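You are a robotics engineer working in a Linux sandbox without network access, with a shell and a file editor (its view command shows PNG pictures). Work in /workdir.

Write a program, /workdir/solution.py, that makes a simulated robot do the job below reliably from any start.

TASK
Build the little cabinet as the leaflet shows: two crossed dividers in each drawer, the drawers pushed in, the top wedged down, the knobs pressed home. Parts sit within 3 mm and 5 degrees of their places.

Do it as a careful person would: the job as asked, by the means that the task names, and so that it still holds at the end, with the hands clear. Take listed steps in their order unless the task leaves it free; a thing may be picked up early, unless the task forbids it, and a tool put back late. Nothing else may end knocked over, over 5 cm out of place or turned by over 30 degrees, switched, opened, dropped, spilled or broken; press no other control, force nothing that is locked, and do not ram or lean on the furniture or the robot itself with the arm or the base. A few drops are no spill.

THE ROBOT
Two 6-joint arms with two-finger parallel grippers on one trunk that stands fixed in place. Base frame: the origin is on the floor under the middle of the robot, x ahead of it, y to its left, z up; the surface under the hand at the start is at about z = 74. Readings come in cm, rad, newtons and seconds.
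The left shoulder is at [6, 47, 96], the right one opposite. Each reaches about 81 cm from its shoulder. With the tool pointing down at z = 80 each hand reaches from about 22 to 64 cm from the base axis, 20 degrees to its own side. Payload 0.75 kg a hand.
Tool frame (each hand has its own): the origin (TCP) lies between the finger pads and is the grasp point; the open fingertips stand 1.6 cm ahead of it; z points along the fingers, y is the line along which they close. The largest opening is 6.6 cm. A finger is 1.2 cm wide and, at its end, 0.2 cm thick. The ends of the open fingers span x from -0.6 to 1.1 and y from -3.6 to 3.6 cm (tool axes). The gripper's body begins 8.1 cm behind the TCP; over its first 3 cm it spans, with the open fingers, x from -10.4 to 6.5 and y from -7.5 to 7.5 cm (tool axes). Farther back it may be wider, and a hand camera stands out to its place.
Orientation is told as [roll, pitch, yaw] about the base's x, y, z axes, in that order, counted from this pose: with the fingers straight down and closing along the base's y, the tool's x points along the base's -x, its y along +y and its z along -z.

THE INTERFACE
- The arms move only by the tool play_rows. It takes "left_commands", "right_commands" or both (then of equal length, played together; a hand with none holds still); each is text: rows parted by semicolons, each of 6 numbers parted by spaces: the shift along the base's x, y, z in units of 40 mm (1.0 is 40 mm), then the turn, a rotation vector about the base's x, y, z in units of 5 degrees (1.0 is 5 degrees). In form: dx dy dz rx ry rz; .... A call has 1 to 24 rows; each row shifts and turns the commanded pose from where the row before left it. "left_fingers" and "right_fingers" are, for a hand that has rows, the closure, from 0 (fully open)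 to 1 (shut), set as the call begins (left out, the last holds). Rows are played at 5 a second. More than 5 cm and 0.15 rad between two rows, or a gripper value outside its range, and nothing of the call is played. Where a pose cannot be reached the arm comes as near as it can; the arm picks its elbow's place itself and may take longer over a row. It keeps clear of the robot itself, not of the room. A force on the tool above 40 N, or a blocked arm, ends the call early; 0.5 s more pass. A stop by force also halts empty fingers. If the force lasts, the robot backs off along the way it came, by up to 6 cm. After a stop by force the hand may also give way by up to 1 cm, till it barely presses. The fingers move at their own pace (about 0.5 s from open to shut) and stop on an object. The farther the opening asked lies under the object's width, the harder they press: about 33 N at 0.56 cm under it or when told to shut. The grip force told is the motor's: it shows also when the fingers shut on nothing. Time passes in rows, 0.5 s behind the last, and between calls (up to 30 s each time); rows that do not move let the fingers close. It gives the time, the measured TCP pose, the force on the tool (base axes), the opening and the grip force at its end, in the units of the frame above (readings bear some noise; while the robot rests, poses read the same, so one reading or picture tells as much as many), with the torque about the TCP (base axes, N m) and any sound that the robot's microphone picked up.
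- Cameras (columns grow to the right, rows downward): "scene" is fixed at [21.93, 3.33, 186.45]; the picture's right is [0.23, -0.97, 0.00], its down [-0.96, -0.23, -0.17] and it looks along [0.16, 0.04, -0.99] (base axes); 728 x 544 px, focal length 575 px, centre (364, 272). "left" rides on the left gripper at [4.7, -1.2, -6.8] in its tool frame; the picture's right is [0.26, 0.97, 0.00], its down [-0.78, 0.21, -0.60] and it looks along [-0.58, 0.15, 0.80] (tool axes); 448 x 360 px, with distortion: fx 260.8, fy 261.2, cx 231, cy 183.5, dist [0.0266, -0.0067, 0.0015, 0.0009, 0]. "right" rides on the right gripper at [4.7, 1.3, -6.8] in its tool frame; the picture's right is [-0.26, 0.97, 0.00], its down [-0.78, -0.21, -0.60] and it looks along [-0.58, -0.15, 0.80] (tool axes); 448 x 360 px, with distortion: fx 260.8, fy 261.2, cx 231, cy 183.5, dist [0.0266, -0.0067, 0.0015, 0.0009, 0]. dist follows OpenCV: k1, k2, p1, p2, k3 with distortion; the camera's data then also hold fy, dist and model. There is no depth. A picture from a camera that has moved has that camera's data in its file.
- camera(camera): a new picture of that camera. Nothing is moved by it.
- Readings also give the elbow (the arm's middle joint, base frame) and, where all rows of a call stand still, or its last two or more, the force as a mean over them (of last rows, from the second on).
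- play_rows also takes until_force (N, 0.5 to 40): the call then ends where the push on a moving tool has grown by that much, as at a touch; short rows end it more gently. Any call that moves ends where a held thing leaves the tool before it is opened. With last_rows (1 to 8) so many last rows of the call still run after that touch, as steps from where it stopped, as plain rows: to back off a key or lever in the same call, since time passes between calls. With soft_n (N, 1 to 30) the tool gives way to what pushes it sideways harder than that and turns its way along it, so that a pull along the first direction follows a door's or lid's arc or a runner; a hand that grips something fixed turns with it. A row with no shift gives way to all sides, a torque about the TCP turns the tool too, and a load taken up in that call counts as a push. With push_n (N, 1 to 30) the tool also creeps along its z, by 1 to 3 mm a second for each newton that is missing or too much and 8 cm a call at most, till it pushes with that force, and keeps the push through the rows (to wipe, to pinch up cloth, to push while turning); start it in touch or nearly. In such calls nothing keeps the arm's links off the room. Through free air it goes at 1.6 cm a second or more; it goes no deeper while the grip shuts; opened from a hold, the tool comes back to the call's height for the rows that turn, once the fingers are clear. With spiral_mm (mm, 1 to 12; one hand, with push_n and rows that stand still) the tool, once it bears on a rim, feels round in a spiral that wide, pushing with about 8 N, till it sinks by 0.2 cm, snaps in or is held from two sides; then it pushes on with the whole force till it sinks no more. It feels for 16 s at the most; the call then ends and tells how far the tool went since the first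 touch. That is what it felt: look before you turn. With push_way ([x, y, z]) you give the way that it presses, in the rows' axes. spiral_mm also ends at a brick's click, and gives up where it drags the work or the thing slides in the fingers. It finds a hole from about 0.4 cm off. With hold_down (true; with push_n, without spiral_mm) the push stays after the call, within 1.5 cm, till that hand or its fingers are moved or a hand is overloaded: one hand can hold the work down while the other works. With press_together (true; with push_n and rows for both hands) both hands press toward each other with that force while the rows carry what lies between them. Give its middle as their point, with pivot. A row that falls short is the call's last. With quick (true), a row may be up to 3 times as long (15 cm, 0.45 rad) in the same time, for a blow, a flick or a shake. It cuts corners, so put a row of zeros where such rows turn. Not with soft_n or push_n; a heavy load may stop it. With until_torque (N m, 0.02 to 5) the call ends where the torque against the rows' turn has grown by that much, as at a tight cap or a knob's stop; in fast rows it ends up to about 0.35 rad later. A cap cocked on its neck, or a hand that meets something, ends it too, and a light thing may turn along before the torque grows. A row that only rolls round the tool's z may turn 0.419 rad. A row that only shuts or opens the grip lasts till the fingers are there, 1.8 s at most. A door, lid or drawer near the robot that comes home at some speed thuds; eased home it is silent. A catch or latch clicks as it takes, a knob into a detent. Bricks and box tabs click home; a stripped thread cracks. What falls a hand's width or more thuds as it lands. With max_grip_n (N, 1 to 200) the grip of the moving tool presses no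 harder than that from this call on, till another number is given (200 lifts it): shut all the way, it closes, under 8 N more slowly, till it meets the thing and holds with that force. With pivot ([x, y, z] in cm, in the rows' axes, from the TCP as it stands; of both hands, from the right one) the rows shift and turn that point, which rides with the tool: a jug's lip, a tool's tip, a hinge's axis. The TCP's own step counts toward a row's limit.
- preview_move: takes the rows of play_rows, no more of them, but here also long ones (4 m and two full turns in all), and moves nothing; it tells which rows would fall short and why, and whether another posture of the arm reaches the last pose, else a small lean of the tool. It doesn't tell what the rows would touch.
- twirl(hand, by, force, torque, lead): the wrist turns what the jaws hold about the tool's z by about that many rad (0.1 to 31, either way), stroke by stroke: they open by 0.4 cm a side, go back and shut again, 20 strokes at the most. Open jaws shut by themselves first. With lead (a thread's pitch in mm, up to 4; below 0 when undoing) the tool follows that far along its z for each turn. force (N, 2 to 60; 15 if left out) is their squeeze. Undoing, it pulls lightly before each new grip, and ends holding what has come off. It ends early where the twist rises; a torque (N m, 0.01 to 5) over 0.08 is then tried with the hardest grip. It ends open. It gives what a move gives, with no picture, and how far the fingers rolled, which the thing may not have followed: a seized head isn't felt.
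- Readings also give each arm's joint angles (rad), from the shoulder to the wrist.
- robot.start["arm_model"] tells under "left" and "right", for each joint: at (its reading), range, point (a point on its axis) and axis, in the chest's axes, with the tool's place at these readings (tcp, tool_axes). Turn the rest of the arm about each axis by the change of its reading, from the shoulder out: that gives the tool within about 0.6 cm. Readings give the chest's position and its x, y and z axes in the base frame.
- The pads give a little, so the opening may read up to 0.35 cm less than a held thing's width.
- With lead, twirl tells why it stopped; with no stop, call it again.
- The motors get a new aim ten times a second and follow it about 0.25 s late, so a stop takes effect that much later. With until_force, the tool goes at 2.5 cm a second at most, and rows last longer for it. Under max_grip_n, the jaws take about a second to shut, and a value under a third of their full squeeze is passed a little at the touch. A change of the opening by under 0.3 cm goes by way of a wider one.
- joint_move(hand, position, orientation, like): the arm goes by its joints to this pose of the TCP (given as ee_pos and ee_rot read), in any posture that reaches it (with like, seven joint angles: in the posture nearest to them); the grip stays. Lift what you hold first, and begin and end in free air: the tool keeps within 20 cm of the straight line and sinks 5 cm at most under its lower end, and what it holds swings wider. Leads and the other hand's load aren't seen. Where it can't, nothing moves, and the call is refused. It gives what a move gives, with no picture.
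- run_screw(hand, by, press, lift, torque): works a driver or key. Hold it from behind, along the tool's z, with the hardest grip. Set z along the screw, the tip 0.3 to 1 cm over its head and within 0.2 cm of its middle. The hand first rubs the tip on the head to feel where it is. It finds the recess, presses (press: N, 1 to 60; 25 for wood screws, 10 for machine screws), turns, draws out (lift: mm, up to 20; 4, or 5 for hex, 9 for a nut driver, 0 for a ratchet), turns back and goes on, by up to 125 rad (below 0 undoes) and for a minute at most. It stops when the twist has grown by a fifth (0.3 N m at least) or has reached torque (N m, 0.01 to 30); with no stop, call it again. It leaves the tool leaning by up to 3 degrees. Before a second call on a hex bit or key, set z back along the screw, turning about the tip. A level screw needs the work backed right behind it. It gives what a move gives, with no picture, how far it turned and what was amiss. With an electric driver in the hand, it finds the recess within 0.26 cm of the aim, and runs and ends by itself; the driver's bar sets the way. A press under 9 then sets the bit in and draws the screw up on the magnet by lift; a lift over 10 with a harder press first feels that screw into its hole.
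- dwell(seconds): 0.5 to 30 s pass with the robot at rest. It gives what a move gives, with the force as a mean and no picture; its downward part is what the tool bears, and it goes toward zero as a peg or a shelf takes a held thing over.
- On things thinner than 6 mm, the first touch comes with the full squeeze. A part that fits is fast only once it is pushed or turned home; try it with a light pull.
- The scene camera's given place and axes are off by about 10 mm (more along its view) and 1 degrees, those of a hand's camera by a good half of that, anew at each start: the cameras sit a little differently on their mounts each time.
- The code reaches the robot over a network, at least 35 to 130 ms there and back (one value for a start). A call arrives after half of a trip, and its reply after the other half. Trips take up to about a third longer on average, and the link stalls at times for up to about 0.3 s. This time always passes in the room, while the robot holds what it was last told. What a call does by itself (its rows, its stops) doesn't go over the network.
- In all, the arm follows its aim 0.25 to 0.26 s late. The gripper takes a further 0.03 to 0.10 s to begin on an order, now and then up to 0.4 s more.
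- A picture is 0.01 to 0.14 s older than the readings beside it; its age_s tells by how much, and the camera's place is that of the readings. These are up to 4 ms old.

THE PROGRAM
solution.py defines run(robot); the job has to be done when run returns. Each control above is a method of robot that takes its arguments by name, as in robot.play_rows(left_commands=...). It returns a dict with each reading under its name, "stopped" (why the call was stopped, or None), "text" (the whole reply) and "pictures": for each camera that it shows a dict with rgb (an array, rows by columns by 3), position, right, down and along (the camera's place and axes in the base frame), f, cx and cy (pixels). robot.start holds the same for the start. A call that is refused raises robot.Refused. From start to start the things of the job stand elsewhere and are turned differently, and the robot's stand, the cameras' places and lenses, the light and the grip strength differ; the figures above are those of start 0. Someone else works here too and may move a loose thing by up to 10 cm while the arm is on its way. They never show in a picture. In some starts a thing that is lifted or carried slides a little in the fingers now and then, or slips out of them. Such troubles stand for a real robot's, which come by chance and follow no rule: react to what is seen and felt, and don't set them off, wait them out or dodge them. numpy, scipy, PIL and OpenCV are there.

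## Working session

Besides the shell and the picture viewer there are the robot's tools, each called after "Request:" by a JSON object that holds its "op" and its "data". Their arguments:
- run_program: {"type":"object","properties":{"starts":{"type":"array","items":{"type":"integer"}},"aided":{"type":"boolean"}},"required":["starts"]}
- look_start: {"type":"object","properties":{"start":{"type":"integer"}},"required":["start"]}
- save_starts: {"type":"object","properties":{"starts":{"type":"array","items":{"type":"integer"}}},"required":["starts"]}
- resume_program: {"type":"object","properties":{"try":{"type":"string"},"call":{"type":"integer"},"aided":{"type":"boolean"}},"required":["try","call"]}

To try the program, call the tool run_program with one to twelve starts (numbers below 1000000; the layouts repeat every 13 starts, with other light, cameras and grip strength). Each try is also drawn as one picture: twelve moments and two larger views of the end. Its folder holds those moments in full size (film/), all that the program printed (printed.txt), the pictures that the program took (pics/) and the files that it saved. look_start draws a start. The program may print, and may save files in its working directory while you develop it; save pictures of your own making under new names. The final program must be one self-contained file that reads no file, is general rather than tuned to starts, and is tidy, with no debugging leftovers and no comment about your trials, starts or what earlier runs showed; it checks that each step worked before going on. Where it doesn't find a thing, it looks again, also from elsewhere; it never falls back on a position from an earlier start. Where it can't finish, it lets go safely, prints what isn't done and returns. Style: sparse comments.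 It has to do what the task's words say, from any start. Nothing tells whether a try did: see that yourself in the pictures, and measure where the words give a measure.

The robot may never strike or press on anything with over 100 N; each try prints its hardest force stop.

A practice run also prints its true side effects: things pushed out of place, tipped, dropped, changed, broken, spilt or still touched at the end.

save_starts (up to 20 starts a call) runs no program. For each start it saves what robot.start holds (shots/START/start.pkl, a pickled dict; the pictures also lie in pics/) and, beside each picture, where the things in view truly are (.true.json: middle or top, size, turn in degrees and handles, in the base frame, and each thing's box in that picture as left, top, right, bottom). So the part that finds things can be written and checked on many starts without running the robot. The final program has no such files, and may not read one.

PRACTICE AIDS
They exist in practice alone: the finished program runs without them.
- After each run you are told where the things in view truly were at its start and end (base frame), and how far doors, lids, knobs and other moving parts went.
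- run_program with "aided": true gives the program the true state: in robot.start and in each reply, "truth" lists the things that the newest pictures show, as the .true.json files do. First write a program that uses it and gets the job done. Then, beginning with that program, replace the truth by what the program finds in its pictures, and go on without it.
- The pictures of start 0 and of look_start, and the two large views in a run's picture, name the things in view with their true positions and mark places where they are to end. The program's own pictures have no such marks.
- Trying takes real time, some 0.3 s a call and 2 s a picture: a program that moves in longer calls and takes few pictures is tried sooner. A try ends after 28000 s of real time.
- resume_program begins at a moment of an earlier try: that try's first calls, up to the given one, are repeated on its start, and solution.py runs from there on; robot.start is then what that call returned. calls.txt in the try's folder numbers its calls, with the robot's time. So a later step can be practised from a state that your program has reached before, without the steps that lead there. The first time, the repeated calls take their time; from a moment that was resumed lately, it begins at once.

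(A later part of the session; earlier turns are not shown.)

View /workdir/v/a.png

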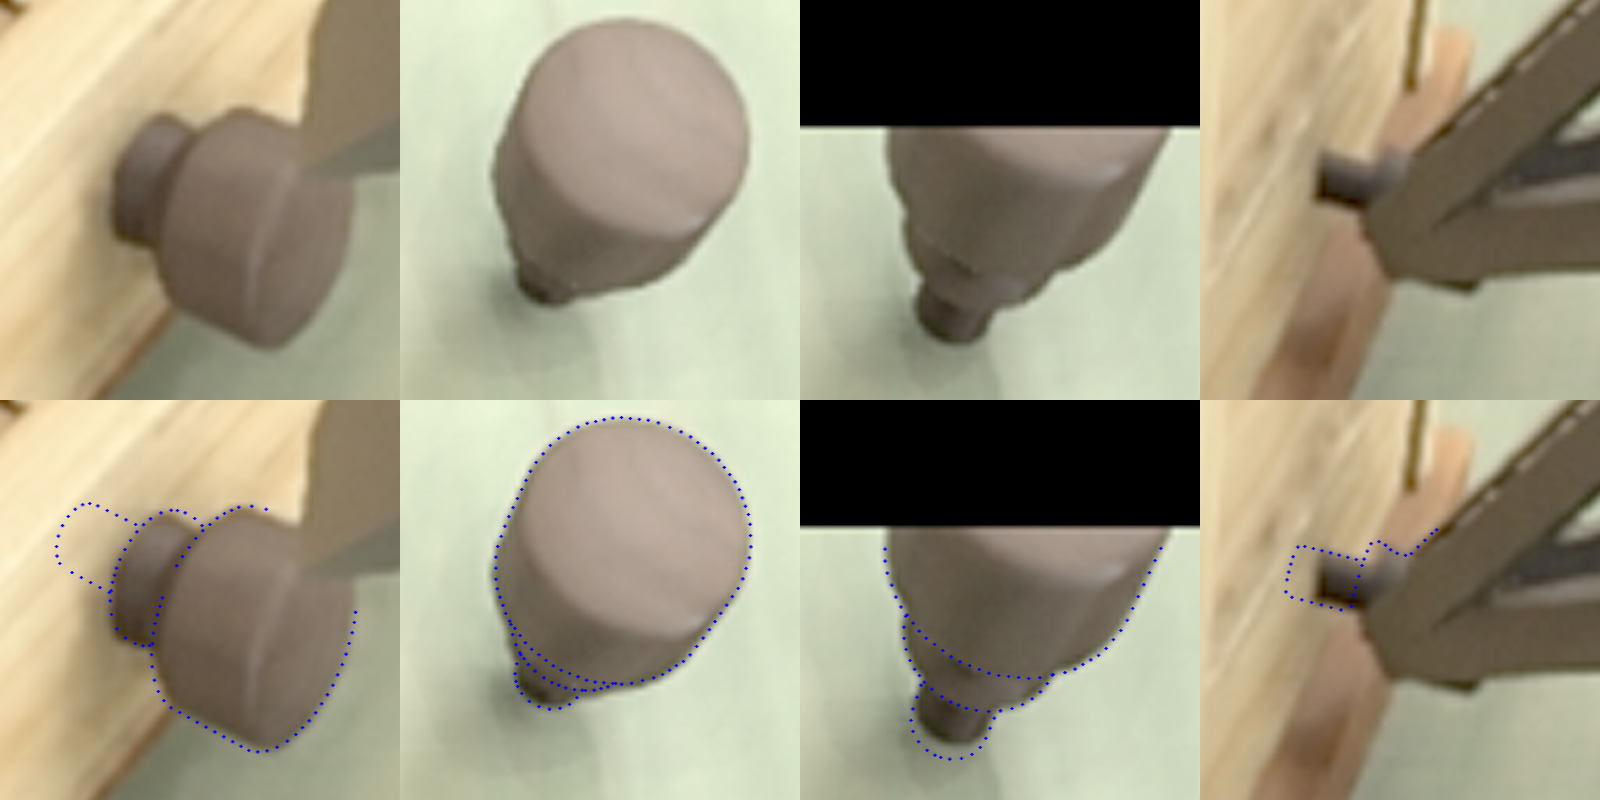

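```bash
cd /workdir && wc -l src/*.py && cat src/a_geom.py src/b_kin.py src/g_arm.py src/h_bench.py
```

```text
  108 src/a_geom.py
   43 src/b_kin.py
  141 src/c_shape.py
   84 src/d_parts.py
  293 src/e_vision.py
  139 src/f_find.py
  150 src/g_arm.py
  273 src/h_bench.py
  204 src/i_survey.py
  181 src/j_plan.py
  294 src/k_hands.py
  106 src/l_job.py
 2016 total
import itertools
import math

import cv2
import numpy as np
from scipy.sparse.csgraph import dijkstra
from scipy.spatial import ConvexHull

# Lengths are in cm and angles in rad. A pose is a 4 x 4 matrix.

EX, EY, EZ = np.eye(3)
DEG = math.pi / 180
TOOL_DOWN = np.diag([-1.0, 1.0, -1.0])


def vec(*values):
    return np.array(values, float)


def unit(v):
    return v / np.linalg.norm(v)


def norm(v):
    return float(np.linalg.norm(v))


def wrap(angle, period=2 * math.pi):
    return (angle + period / 2) % period - period / 2


def rot(rotvec):
    return cv2.Rodrigues(np.asarray(rotvec, float).reshape(3, 1))[0]


def skew(v):
    return np.cross(np.eye(3), v)


def rotvec(R):
    w = 0.5 * vec(R[2, 1] - R[1, 2], R[0, 2] - R[2, 0], R[1, 0] - R[0, 1])
    sin, cos = norm(w), 0.5 * (np.trace(R) - 1)
    if sin < 1e-7:
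        return w if cos > 0 else cv2.Rodrigues(np.ascontiguousarray(R))[0].ravel()
    return w * math.atan2(sin, cos) / sin


def pose(p=(0, 0, 0), R=None):
    T = np.eye(4)
    T[:3, 3] = p
    if R is not None:
        T[:3, :3] = R
    return T


def flat(x, y, z, yaw=0.0):
    return pose((x, y, z), rot(EZ * yaw))


def inv(T):
    return pose(-T[:3, :3].T @ T[:3, 3], T[:3, :3].T)


def apply(T, points):
    return np.asarray(points, float) @ T[:3, :3].T + T[:3, 3]


def yaw_of(T):
    return math.atan2(T[1, 0], T[0, 0])


def tilt_of(T):
    return math.acos(np.clip(T[2, 2], -1, 1))


def moved(T, shift=(0, 0, 0), turn=(0, 0, 0), about=None):
    """T turned about a point (its origin if none is given) and shifted, in base axes."""
    R = rot(turn)
    c = T[:3, 3] if about is None else np.asarray(about, float)
    return pose(c + R @ (T[:3, 3] - c) + shift, R @ T[:3, :3])


def backed(T, distance):
    return moved(T, -distance * T[:3, 2])


def between(A, B):
    """Shift and turn, in base axes, that lead from A to B."""
    return B[:3, 3] - A[:3, 3], rotvec(B[:3, :3] @ A[:3, :3].T)


def blend(A, B, share):
    shift, turn = between(A, B)
    return moved(A, shift * share, turn * share)


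def from_rpy(rpy):
    return rot(EZ * rpy[2]) @ rot(EY * rpy[1]) @ rot(EX * rpy[0]) @ TOOL_DOWN


def to_rpy(R):
    M = R @ TOOL_DOWN
    return [math.atan2(M[2, 1], M[2, 2]), -math.asin(np.clip(M[2, 0], -1, 1)), math.atan2(M[1, 0], M[0, 0])]


def tool_axes(heading, lean=0.0, roll=0.0):
    """Fingers down, then leant so that they point along the heading, then rolled about themselves."""
    return rot(EZ * heading) @ rot(-EY * lean) @ TOOL_DOWN @ rot(EZ * roll)
UPPER_ARM, UPPER_BEND, FOREARM, HAND_LENGTH = math.hypot(5.955, 30.0), math.atan2(5.955, 30.0), 30.0, 19.98
SHOULDER = {"left": vec(6, 47, 96), "right": vec(6, -47, 96)}
JOINT_LOW = vec(-1.9, -1.6, 0.52, -2.9, 0.16, -3.0)
JOINT_HIGH = vec(1.9, 1.17, 2.9, 2.9, 2.1, 3.0)


def forward(side, q):
    """Tool pose, and the point and axis of each joint."""
    R0 = rot(EZ * q[0])
    R1 = R0 @ rot(EY * (q[1] + UPPER_BEND))
    R2 = R0 @ rot(EY * (q[1] + q[2]))
    R3 = R2 @ rot(EZ * q[3])
    R4 = R3 @ rot(EY * q[4])
    shoulder = SHOULDER[side]
    elbow = shoulder + R1[:, 2] * UPPER_ARM
    wrist = elbow + R2[:, 2] * FOREARM
    T = pose(wrist + R4[:, 2] * HAND_LENGTH, R4 @ rot(EZ * q[5]))
    return (T, np.array([shoulder, shoulder, elbow, wrist, wrist, wrist]),
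            np.array([EZ, R0[:, 1], R0[:, 1], R2[:, 2], R3[:, 1], R4[:, 2]]))


def span_of(side, T):
    """The way from the shoulder to the wrist."""
    return T[:3, 3] - HAND_LENGTH * T[:3, 2] - SHOULDER[side]


def inverse(side, T):
    """Joint angles with the elbow up and the wrist bent down."""
    w = span_of(side, T)
    bend = math.acos(min(1.0, (w @ w - UPPER_ARM ** 2 - FOREARM ** 2) / (2 * UPPER_ARM * FOREARM)))
    q0 = math.atan2(w[1], w[0])
    q1 = (math.atan2(math.hypot(w[0], w[1]), w[2]) - UPPER_BEND
          - math.atan2(FOREARM * math.sin(bend), UPPER_ARM + FOREARM * math.cos(bend)))
    q2 = bend + UPPER_BEND
    M = (rot(EZ * q0) @ rot(EY * (q1 + q2))).T @ T[:3, :3]
    return vec(q0, q1, q2, math.atan2(M[1, 2], M[0, 2]), math.acos(max(-1.0, min(1.0, M[2, 2]))),
               math.atan2(M[2, 1], -M[2, 0]))


def jacobian(side, q):
    """Rows: shift of the TCP, then turn of the tool."""
    T, points, axes = forward(side, q)
    return np.vstack([np.cross(axes, T[:3, 3] - points).T, axes.T])
MOUNTS = {"left": pose((4.75, -1.25, -6.845), rot((-0.5442, -0.4183, 1.2642))),
          "right": pose((4.75, 1.25, -6.845), rot((-0.4491, -0.5826, 1.7588)))}
OPEN = 6.6
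FINGER_TIP = vec(0.35, 0, 1.47)
# How far a joint stays off its command: per N m of the arm's weight, per N m of a push, and by its friction (rad).
SAG, GIVE = vec(2.85, 2.85, 2.85, 8.2, 6.7, 12) / 1000, vec(12, 4.5, 5, 24, 12, 40) / 1000
FRICTION, FRICTION_BY_LOAD = vec(5.5, 3.8, 7.2, 2.4, 1.5, 6) / 1000, vec(0, 1.2, 0, 1.9, 1.7, 0) / 1000
# Doubt about the joints' zeros, the shoulder's pose and the fingers' pose on the wrist.
ARM_DOUBT = np.diag(np.repeat([0.012, 0.04, 0.6, 0.006, 0.2, 0.008], 3) ** 2)
ARM_DRIFT = np.diag(np.repeat([0, 0.0004, 0.01, 0, 0.01, 0.0004], 3) ** 2)
READING_DOUBT = spread(0.02, 0.001)


class Arm:
    """Where an arm truly is, from its readings and the errors found in them so far."""

    def __init__(self, side):
        self.side = side
        self.zero, self.base, self.tip = np.zeros(6), np.eye(4), np.eye(4)
        self.tool = Frame(np.eye(4), None, PALM)
        self.camera = Frame(MOUNTS[side], self.tool)
        self.fingers = [Frame(np.eye(4), self.tool, FINGERS[sign]) for sign in (1, -1)]
        self.limbs = [Frame(np.eye(4), None, LIMB), Frame(np.eye(4), None, LIMB)]
        self.body = [self.tool] + self.fingers + self.limbs
        self.q, self.gap, self.aim, self.trail = np.zeros(6), OPEN, np.eye(4), []
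        self.held, self.plan, self.home, self.load, self.bias = None, None, None, 0.0, np.zeros(6)

    def read(self, reply):
        self.q = inverse(self.side, pose(reply[self.side + "_ee_pos"], from_rpy(reply[self.side + "_ee_rot"])))
        self.gap = reply[self.side + "_finger_gap"]
        self.refresh()

    def read_picture(self, picture):
        self.q = inverse(self.side, given_pose(picture) @ inv(MOUNTS[self.side]))
        self.refresh()

    def refresh(self):
        T, points, axes = forward(self.side, self.q + self.zero)
        self.tool.local = self.base @ T @ self.tip
        for finger, sign in zip(self.fingers, (1, -1)):
            finger.local = pose((0, sign * self.gap / 2, 0))
        for limb, start, end in zip(self.limbs, points[1:3], points[2:4]):
            along = unit(end - start)
            limb.local = self.base @ pose(start, np.column_stack([np.cross(axes[1], along), axes[1], along]))

    def pose_at(self, q):
        return self.base @ forward(self.side, q + self.zero)[0] @ self.tip

    def joints(self, T):
        return inverse(self.side, inv(self.base) @ T @ inv(self.tip)) - self.zero

    def solve(self, T):
        """Joint readings that bring the tool to a pose; None if it is out of reach."""
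        if norm(span_of(self.side, T)) > 62:
            return None
        q = self.joints(T)
        return q if np.all(q > JOINT_LOW) and np.all(q < JOINT_HIGH) else None

    def reach(self, *poses):
        """The joint readings for all the poses; None if one is out of reach."""
        qs = list(itertools.takewhile(lambda q: q is not None, map(self.solve, poses)))
        return qs if len(qs) == len(poses) and np.ptp(qs, axis=0).max() < 1.5 else None

    def sensitivity(self):
        """How the tool's pose, in its own axes, changes with the arm's errors."""
        T = self.tool.local
        by_base = np.eye(6)
        by_base[:3, 3:] = -skew(T[:3, 3] - SHOULDER[self.side])
        moves = np.hstack([jacobian(self.side, self.q + self.zero), by_base])
        return np.hstack([np.kron(np.eye(2), T[:3, :3].T) @ moves, np.eye(6)])

    def nudge(self, change):
        self.zero = self.zero + change[:6]
        self.base = moved(np.eye(4), change[6:9], change[9:12], SHOULDER[self.side]) @ self.base
        self.tip = self.tip @ pose(change[12:15], rot(change[15:]))
        self.refresh()

    def command(self, q, sense, force=(0, 0, 0)):
        """The aim under which the joints rest at q, each having come in the given sense, and press with a force."""
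        T, points, axes = forward(self.side, q)
        torque, push = np.zeros(6), 0.01 * np.cross(axes, apply(T, FINGER_TIP) - points) @ force
        for mass, place, last in ((1.19, points[2], 1), (1.05, apply(T, (-1.2, 0, -10.2)), 5), (self.load, T[:3, 3], 5)):
            arms = place - points
            torque += 0.0981 * mass * (arms[:, 0] * axes[:, 1] - arms[:, 1] * axes[:, 0]) * (np.arange(6) <= last)
        return q + self.bias - SAG * torque + GIVE * push + sense * (FRICTION + FRICTION_BY_LOAD * np.abs(torque))

    def cloud(self, qs, gap, cargo=()):
        """Points on the hand, the forearm and the cargo at each posture, and the radius that each stands for."""
        fingers = [FINGERS[sign].skin(0.7) + (0, sign * gap / 2, 0) for sign in (1, -1)]
        groups = fingers + [apply(T, shape.skin(1.2)) for shape, T in cargo] + [PALM.skin(1.8)]
        local = np.concatenate(groups)
        radii = np.concatenate([np.zeros(len(local) - len(groups[-1])), np.full(len(groups[-1]), 0.4), np.full(9, 4.0)])
        cloud = []
        for q in qs:
            T, points, _ = forward(self.side, q + self.zero)
            cloud.append(np.concatenate([apply(self.base @ T @ self.tip, local), np.linspace(points[2], points[3], 9)]))
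        return np.array(cloud), radii


class Belief:
    """One Kalman filter over the arms' errors, the scene camera and the poses of the things."""

    def __init__(self, arms):
        self.P, self.slots = np.zeros((0, 0)), {}
        self.owners = {arm.tool: arm for arm in arms}
        for arm in arms:
            self.reset(arm, ARM_DOUBT)

    def reset(self, key, covariance):
        if key not in self.slots:
            self.slots[key] = slice(len(self.P), len(self.P) + len(covariance))
            self.P = np.pad(self.P, (0, len(covariance)))
        s = self.slots[key]
        self.P[s], self.P[:, s] = 0, 0
        self.P[s, s] = covariance

    def loosen(self, key, covariance):
        self.P[self.slots[key], self.slots[key]] += covariance

    def movers(self, frames):
        """The uncertain frames that these ride on."""
        found = []
        for frame in frames:
            while frame is not None:
                if frame not in found and (frame in self.slots or frame in self.owners):
                    found.append(frame)
                frame = frame.parent
        return found

    def prior(self, frames):
        A, noise = np.zeros((6 * len(frames), len(self.P))), 1e-9 * np.eye(6 * len(frames))
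        for k, frame in enumerate(frames):
            rows = slice(6 * k, 6 * k + 6)
            if frame in self.owners:
                A[rows, self.slots[self.owners[frame]]] = self.owners[frame].sensitivity()
                noise[rows, rows] = READING_DOUBT
            else:
                A[rows, self.slots[frame]] = np.eye(6)
        return A, A @ self.P @ A.T + noise

    def absorb(self, fit):
        twist = np.concatenate([Frame(local).twist_to(frame.local) for frame, local in zip(fit.free, fit.origin)])
        fit.restore()
        A, prior = self.prior(fit.free)
        gain = np.linalg.solve(prior, A @ self.P).T
        change = gain @ twist
        self.P -= gain @ (prior - fit.covariance) @ gain.T
        self.P = (self.P + self.P.T) / 2
        for key, s in self.slots.items():
            key.nudge(change[s])
PARKED = {"left": pose((27, 56, 107), TOOL_DOWN), "right": pose((28, -52, 107), TOOL_DOWN)}
FAR = 3.0


class Trouble(Exception):
    """A step did not work; the job looks again and tries anew."""


def least_gap(cloud, radii, things, floor=True):
    """For each set of points, its least distance from the things and the table, up to FAR."""
    gaps = np.minimum((cloud[..., 2] - radii).min(1) - TABLE, FAR) if floor else np.full(len(cloud), FAR)
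    low, high = (cloud - radii[:, None]).min(1) - FAR, (cloud + radii[:, None]).max(1) + FAR
    for thing in things:
        T, shape = thing.T, thing.shape
        middle, half = apply(T, shape.middle), np.abs(T[:3, :3]) @ (shape.high - shape.middle)
        sets = np.nonzero(np.all((low < middle + half) & (high > middle - half), 1))[0]
        if len(sets):
            local = apply(inv(T), cloud[sets])
            beyond = np.abs(local - shape.middle) - (shape.high - shape.middle)
            apart = np.maximum(np.maximum(beyond[..., 0], beyond[..., 1]), beyond[..., 2])
            near = apart - radii < gaps[sets, None]
            if near.any():
                apart[near] = np.maximum(apart[near], shape.distance(local[near]))
            gaps[sets] = np.minimum(gaps[sets], (apart - radii).min(1))
    return gaps


def shortest_path(ends, batches, cost, passable):
    """Nodes that lead from one end to the other, with more batches of them taken as needed; None if none do."""
    nodes, known = list(ends), {}
    for batch in batches:
        nodes += batch
        costs = np.array([[cost(a, b) for b in nodes] for a in nodes])
        for _ in range(100):
            for (i, j), free in known.items():
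                if not free:
                    costs[i, j] = costs[j, i] = 0
            before = dijkstra(costs, indices=1, return_predecessors=True)[1]
            if before[0] < 0:
                break
            path = [0]
            while path[-1] != 1:
                path.append(before[path[-1]])
            for i, j in zip(path, path[1:]):
                if (i, j) not in known:
                    known[i, j] = passable(nodes[i], nodes[j])
                if not known[i, j]:
                    break
            else:
                return [nodes[i] for i in path]
    return None


def rows_between(a, b):
    """About how many rows a straight run of the joints takes."""
    d = b - a
    return max(math.hypot(55 * d[0], 45 * d[1] + 25 * d[2], 22 * d[2], 12 * d[3], 15 * d[4]) / 4.5,
               math.hypot(abs(d[0]) * 0.5 + abs(d[5]) + 0.7 * abs(d[3]), d[1] + d[2] + d[4]) / 0.15)


def eased(count):
    share = np.arange(1, count + 1) / count
    return 0.2 * share + 0.8 * share ** 2 * (3 - 2 * share)


def lying(T, shift, turn, rise=0.0, tilt=0.0):
    """Covariance, in a thing's own axes, of shifts and turns on the table."""
    return spread_about(pose(R=T[:3, :3].T), (shift, shift, rise), (tilt, tilt, turn))


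class Bench:
    """The robot, what it believes about the table, and the means to look and to move."""

    def __init__(self, robot):
        self.robot = robot
        self.left, self.right = self.arms = [Arm("left"), Arm("right")]
        self.belief = Belief(self.arms)
        self.things, self.spots, self.fixtures, self.table = [], [], [Frame(np.eye(4), None, STAND)], None
        self.scene_camera = Frame(given_pose(robot.start["pictures"]["scene"]))
        self.belief.reset(self.scene_camera, spread((0.8, 0.8, 1.3), 0.015))
        self.rng = np.random.default_rng(0)
        self.take(robot.start)

    def take(self, reply):
        for arm in self.arms:
            arm.read(reply)
        return reply

    def other(self, arm):
        return self.right if arm is self.left else self.left

    def add(self, thing, covariance):
        self.things.append(thing)
        self.belief.reset(thing, covariance)

    # Looking

    def view(self, arm=None):
        name = "scene" if arm is None else arm.side
        picture = self.robot.camera(camera=name)["pictures"][name]
        if arm is None:
            return View(picture, self.scene_camera, self.left.body + self.right.body)
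        arm.read_picture(picture)
        self.belief.loosen(arm, ARM_DRIFT)
        return View(picture, arm.camera, arm.fingers + self.other(arm).body)

    def fit(self, views, skip=(), near=False):
        """The best match of all things in view, not yet believed."""
        shown = [thing for thing in self.things if not any(thing.rides_on(frame) for frame in skip)]
        counts = sum(np.bincount(Outline(view, shown, self.things, step=8).owner, minlength=len(shown))
                     for view in views)
        shown = [thing for thing, count in zip(shown, counts) if count > 3]
        free = self.belief.movers([view.frame for view in views] + shown)
        fit = Fit(views, shown, self.things, free, self.belief.prior(free)[1])
        doubt = 0 if near else fit.doubt()
        if doubt > 6:
            return fit.search(6, 8000)
        return fit.search(2, 1500) if doubt > 1.8 else fit.refine((4, 3, 2))

    def learn(self, views, near=False):
        """Updates the belief from the views; tells how well each thing in them matched."""
        for thing in self.things:
            if thing.parent is None:
                self.belief.loosen(thing, lying(thing.T, 0.006, 0.0006))
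        fit = self.fit(views, near=near)
        matches = {thing: fit.match(thing) for thing, (_, count) in fit.support.items() if count >= 8}
        poor = [thing for thing, share in matches.items() if share < 0.4]
        if poor and len(poor) < len(matches):
            fit.restore()
            fit = self.fit(views, poor, near)
        if fit.overall() > 0.5:
            self.belief.absorb(fit)
            return matches
        fit.restore()
        return dict.fromkeys(matches, 0.0)

    def look(self, *arms):
        self.views = [self.view(arm) for arm in arms]
        return self.learn(self.views)

    # Keeping clear

    def cargo(self, arm):
        back = inv(arm.tool.T)
        return [(thing.shape, back @ thing.T) for thing in self.things if thing.rides_on(arm.tool)]

    def obstacles(self, skip=()):
        return [thing for thing in self.things + self.spots + self.fixtures
                if not any(thing.rides_on(frame) for frame in skip)]

    def clearance(self, arm, qs, gap=None, cargo=(), skip=(), alone=False):
        """The least distance of the arm from everything else, at each posture."""
        cloud, radii = arm.cloud(qs, arm.gap if gap is None else gap, cargo)
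        gaps = least_gap(cloud, radii, self.obstacles([arm.tool, *skip]))
        return gaps if alone else np.minimum(gaps, least_gap(cloud, radii + 1.5, self.other(arm).body, False))

    def route(self, arm, goal, gap, margin=1.8):
        """Postures that lead to the goal by straight runs of the joints; None if there is no way."""
        cargo, ends = self.cargo(arm), np.array([arm.q, goal])
        at_ends = np.minimum(self.clearance(arm, ends, gap, cargo) - 0.15, margin / 3)
        if at_ends[1] < -0.4:
            return None
        places = np.array([arm.pose_at(q)[:3, 3] for q in ends])
        upright = arm.held is not None and arm.held.shape is DRAWER

        def free(qs):
            poses = np.array([arm.pose_at(q) for q in qs])
            away = np.linalg.norm(poses[:, None, :3, 3] - places, axis=2)
            clear = self.clearance(arm, qs, gap, cargo) > np.minimum((at_ends + margin * away / 8).min(1), margin)
            return clear & ((poses @ arm.held.local)[:, 2, 2] > 0.85) if upright else clear

        def passable(a, b):
            qs = np.linspace(a, b, 3 + int(rows_between(a, b) * 2.5))
            return all(free(qs[k::3]).all() for k in (1, 2, 0))

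        def kept(qs):
            qs = [q for q in qs if q is not None and np.all(q > JOINT_LOW) and np.all(q < JOINT_HIGH)]
            return list(itertools.compress(qs, free(qs))) if qs else []

        def batches():
            yield []
            poses = [arm.pose_at(q) for q in ends]
            yield kept([arm.solve(moved(T, way)) for T in poses for way in (
                4 * EZ, 10 * EZ, 18 * EZ, vec(-3, 0, 4), vec(-4, 0, 16), -6 * T[:3, 2], -13 * T[:3, 2])]
                + [q - vec(0, lift, 0, 0, -lift * (q[4] < 1.6), 0) for q in ends for lift in (0.15, 0.35)])
            yield kept(arm.trail[-16:])
            for count in (10, 20, 30, 40):
                mixed = ends[0] + (ends[1] - ends[0]) * self.rng.uniform(size=(2 * count, 6))
                yield kept([arm.solve(moved(T, way)) for T in poses for way in self.rng.normal(5 * EZ, 4, (count // 2, 3))]
                           + list(self.rng.normal(mixed - vec(0, 0.35, 0, 0, 0, 0), vec(0.35, 0.3, 0.3, 0.2, 0.3, 0.2))))
        return shortest_path(ends, batches(), lambda a, b: rows_between(a, b) + 2, passable)

    # Moving

    def place_joints(self, arm, T):
        """Sets the commanded pose anew, wherever it was."""
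        self.take(self.robot.joint_move(hand=arm.side, position=T[:3, 3].tolist(), orientation=to_rpy(T[:3, :3])))
        arm.aim, arm.bias = T, np.zeros(6)

    def play(self, arm, aims, gap=None):
        rows = []
        for q in aims:
            T = forward(arm.side, q)[0]
            shift, turn = between(arm.aim, T)
            count = 1 + int(max(norm(shift) / 4.9, norm(turn) / 0.148))
            rows += [" ".join(f"{v / count:.6f}" for v in (*(shift / 4), *(turn / DEG / 5)))] * count
            arm.aim = T
        fingers = {} if gap is None else {arm.side + "_fingers": float(np.clip(1 - gap / OPEN, 0, 1))}
        for first in range(0, len(rows), 24):
            reply = self.take(self.robot.play_rows(**{arm.side + "_commands": ";".join(rows[first:first + 24])}, **fingers))
            if reply["stopped"]:
                self.place_joints(arm, forward(arm.side, arm.command(arm.q, 0))[0])
                raise Trouble(f"the {arm.side} arm was stopped: {reply['stopped']}")

    def follow(self, arm, qs, gap=None, force=(0, 0, 0)):
        """Runs through the postures, one a row, making up for sag and friction."""
        at, aims = arm.q, []
        for q in qs:
            sense = np.clip((q - at) / 0.002, -1, 1)
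            at = np.where(np.abs(sense) == 1, q, at)
            aims.append(arm.command(q, sense, force))
        self.play(arm, aims, gap)

    def travel(self, arm, goal, gap=None):
        """Goes to a posture by a free way; the other arm makes room if it must."""
        if goal is None:
            raise Trouble(f"the {arm.side} arm cannot reach")
        path = self.route(arm, goal, gap)
        if path is None and self.park(self.other(arm)):
            path = self.route(arm, goal, gap)
        path = path or self.route(arm, goal, gap, 1.0)
        if path is None:
            raise Trouble(f"the {arm.side} arm finds no free way")
        self.run_along(arm, path, gap)

    def run_along(self, arm, path, gap=None):
        arm.trail += path[:-1]
        self.follow(arm, [a + (b - a) * share for a, b in zip(path, path[1:])
                          for share in eased(2 + int(1.3 * rows_between(a, b)))], gap)

    def park(self, arm):
        """Takes the arm out of the way; tells whether it moved."""
        goal = arm.solve(PARKED[arm.side])
        path = rows_between(arm.q, goal) > 1 and (self.route(arm, goal, None) or self.route(arm, goal, None, 1.0))
        if path:
            self.run_along(arm, path)
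        return bool(path)

    def line(self, arm, start, end, step):
        shift, turn = between(start, end)
        count = 1 + int(max(norm(shift), 15 * norm(turn)) / step)
        qs = [arm.joints(blend(start, end, (k + 1) / count)) for k in range(count)]
        if np.any(np.array(qs) < JOINT_LOW - 0.15) or np.any(np.array(qs) > JOINT_HIGH + 0.08):
            raise Trouble(f"the {arm.side} arm cannot reach")
        return qs

    def slide(self, arm, T, step=1.2, gap=None, force=(0, 0, 0)):
        """Moves the tool straight to a pose; the fingers go first."""
        self.follow(arm, [arm.q] * (0 if gap is None else 2) + self.line(arm, arm.tool.T, T, step), gap, force)

    def settle(self, arm, T, tolerance=0.1, point=FINGER_TIP, tries=3):
        """Corrects the tool in free air till a point on it is where it should be."""
        goal = arm.joints(T)
        for _ in range(tries):
            if norm(apply(T, point) - apply(arm.tool.T, point)) < tolerance:
                break
            moving = np.abs(goal - arm.q) > 0.002
            self.follow(arm, [goal])
            arm.bias += 0.3 * np.clip(goal - arm.q, -0.01, 0.01) * moving

    def rest(self, arm, gap=None, rows=2):
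        """Stays where the arm is, without pressing, while the fingers move."""
        self.follow(arm, [arm.q] * rows, gap)
```

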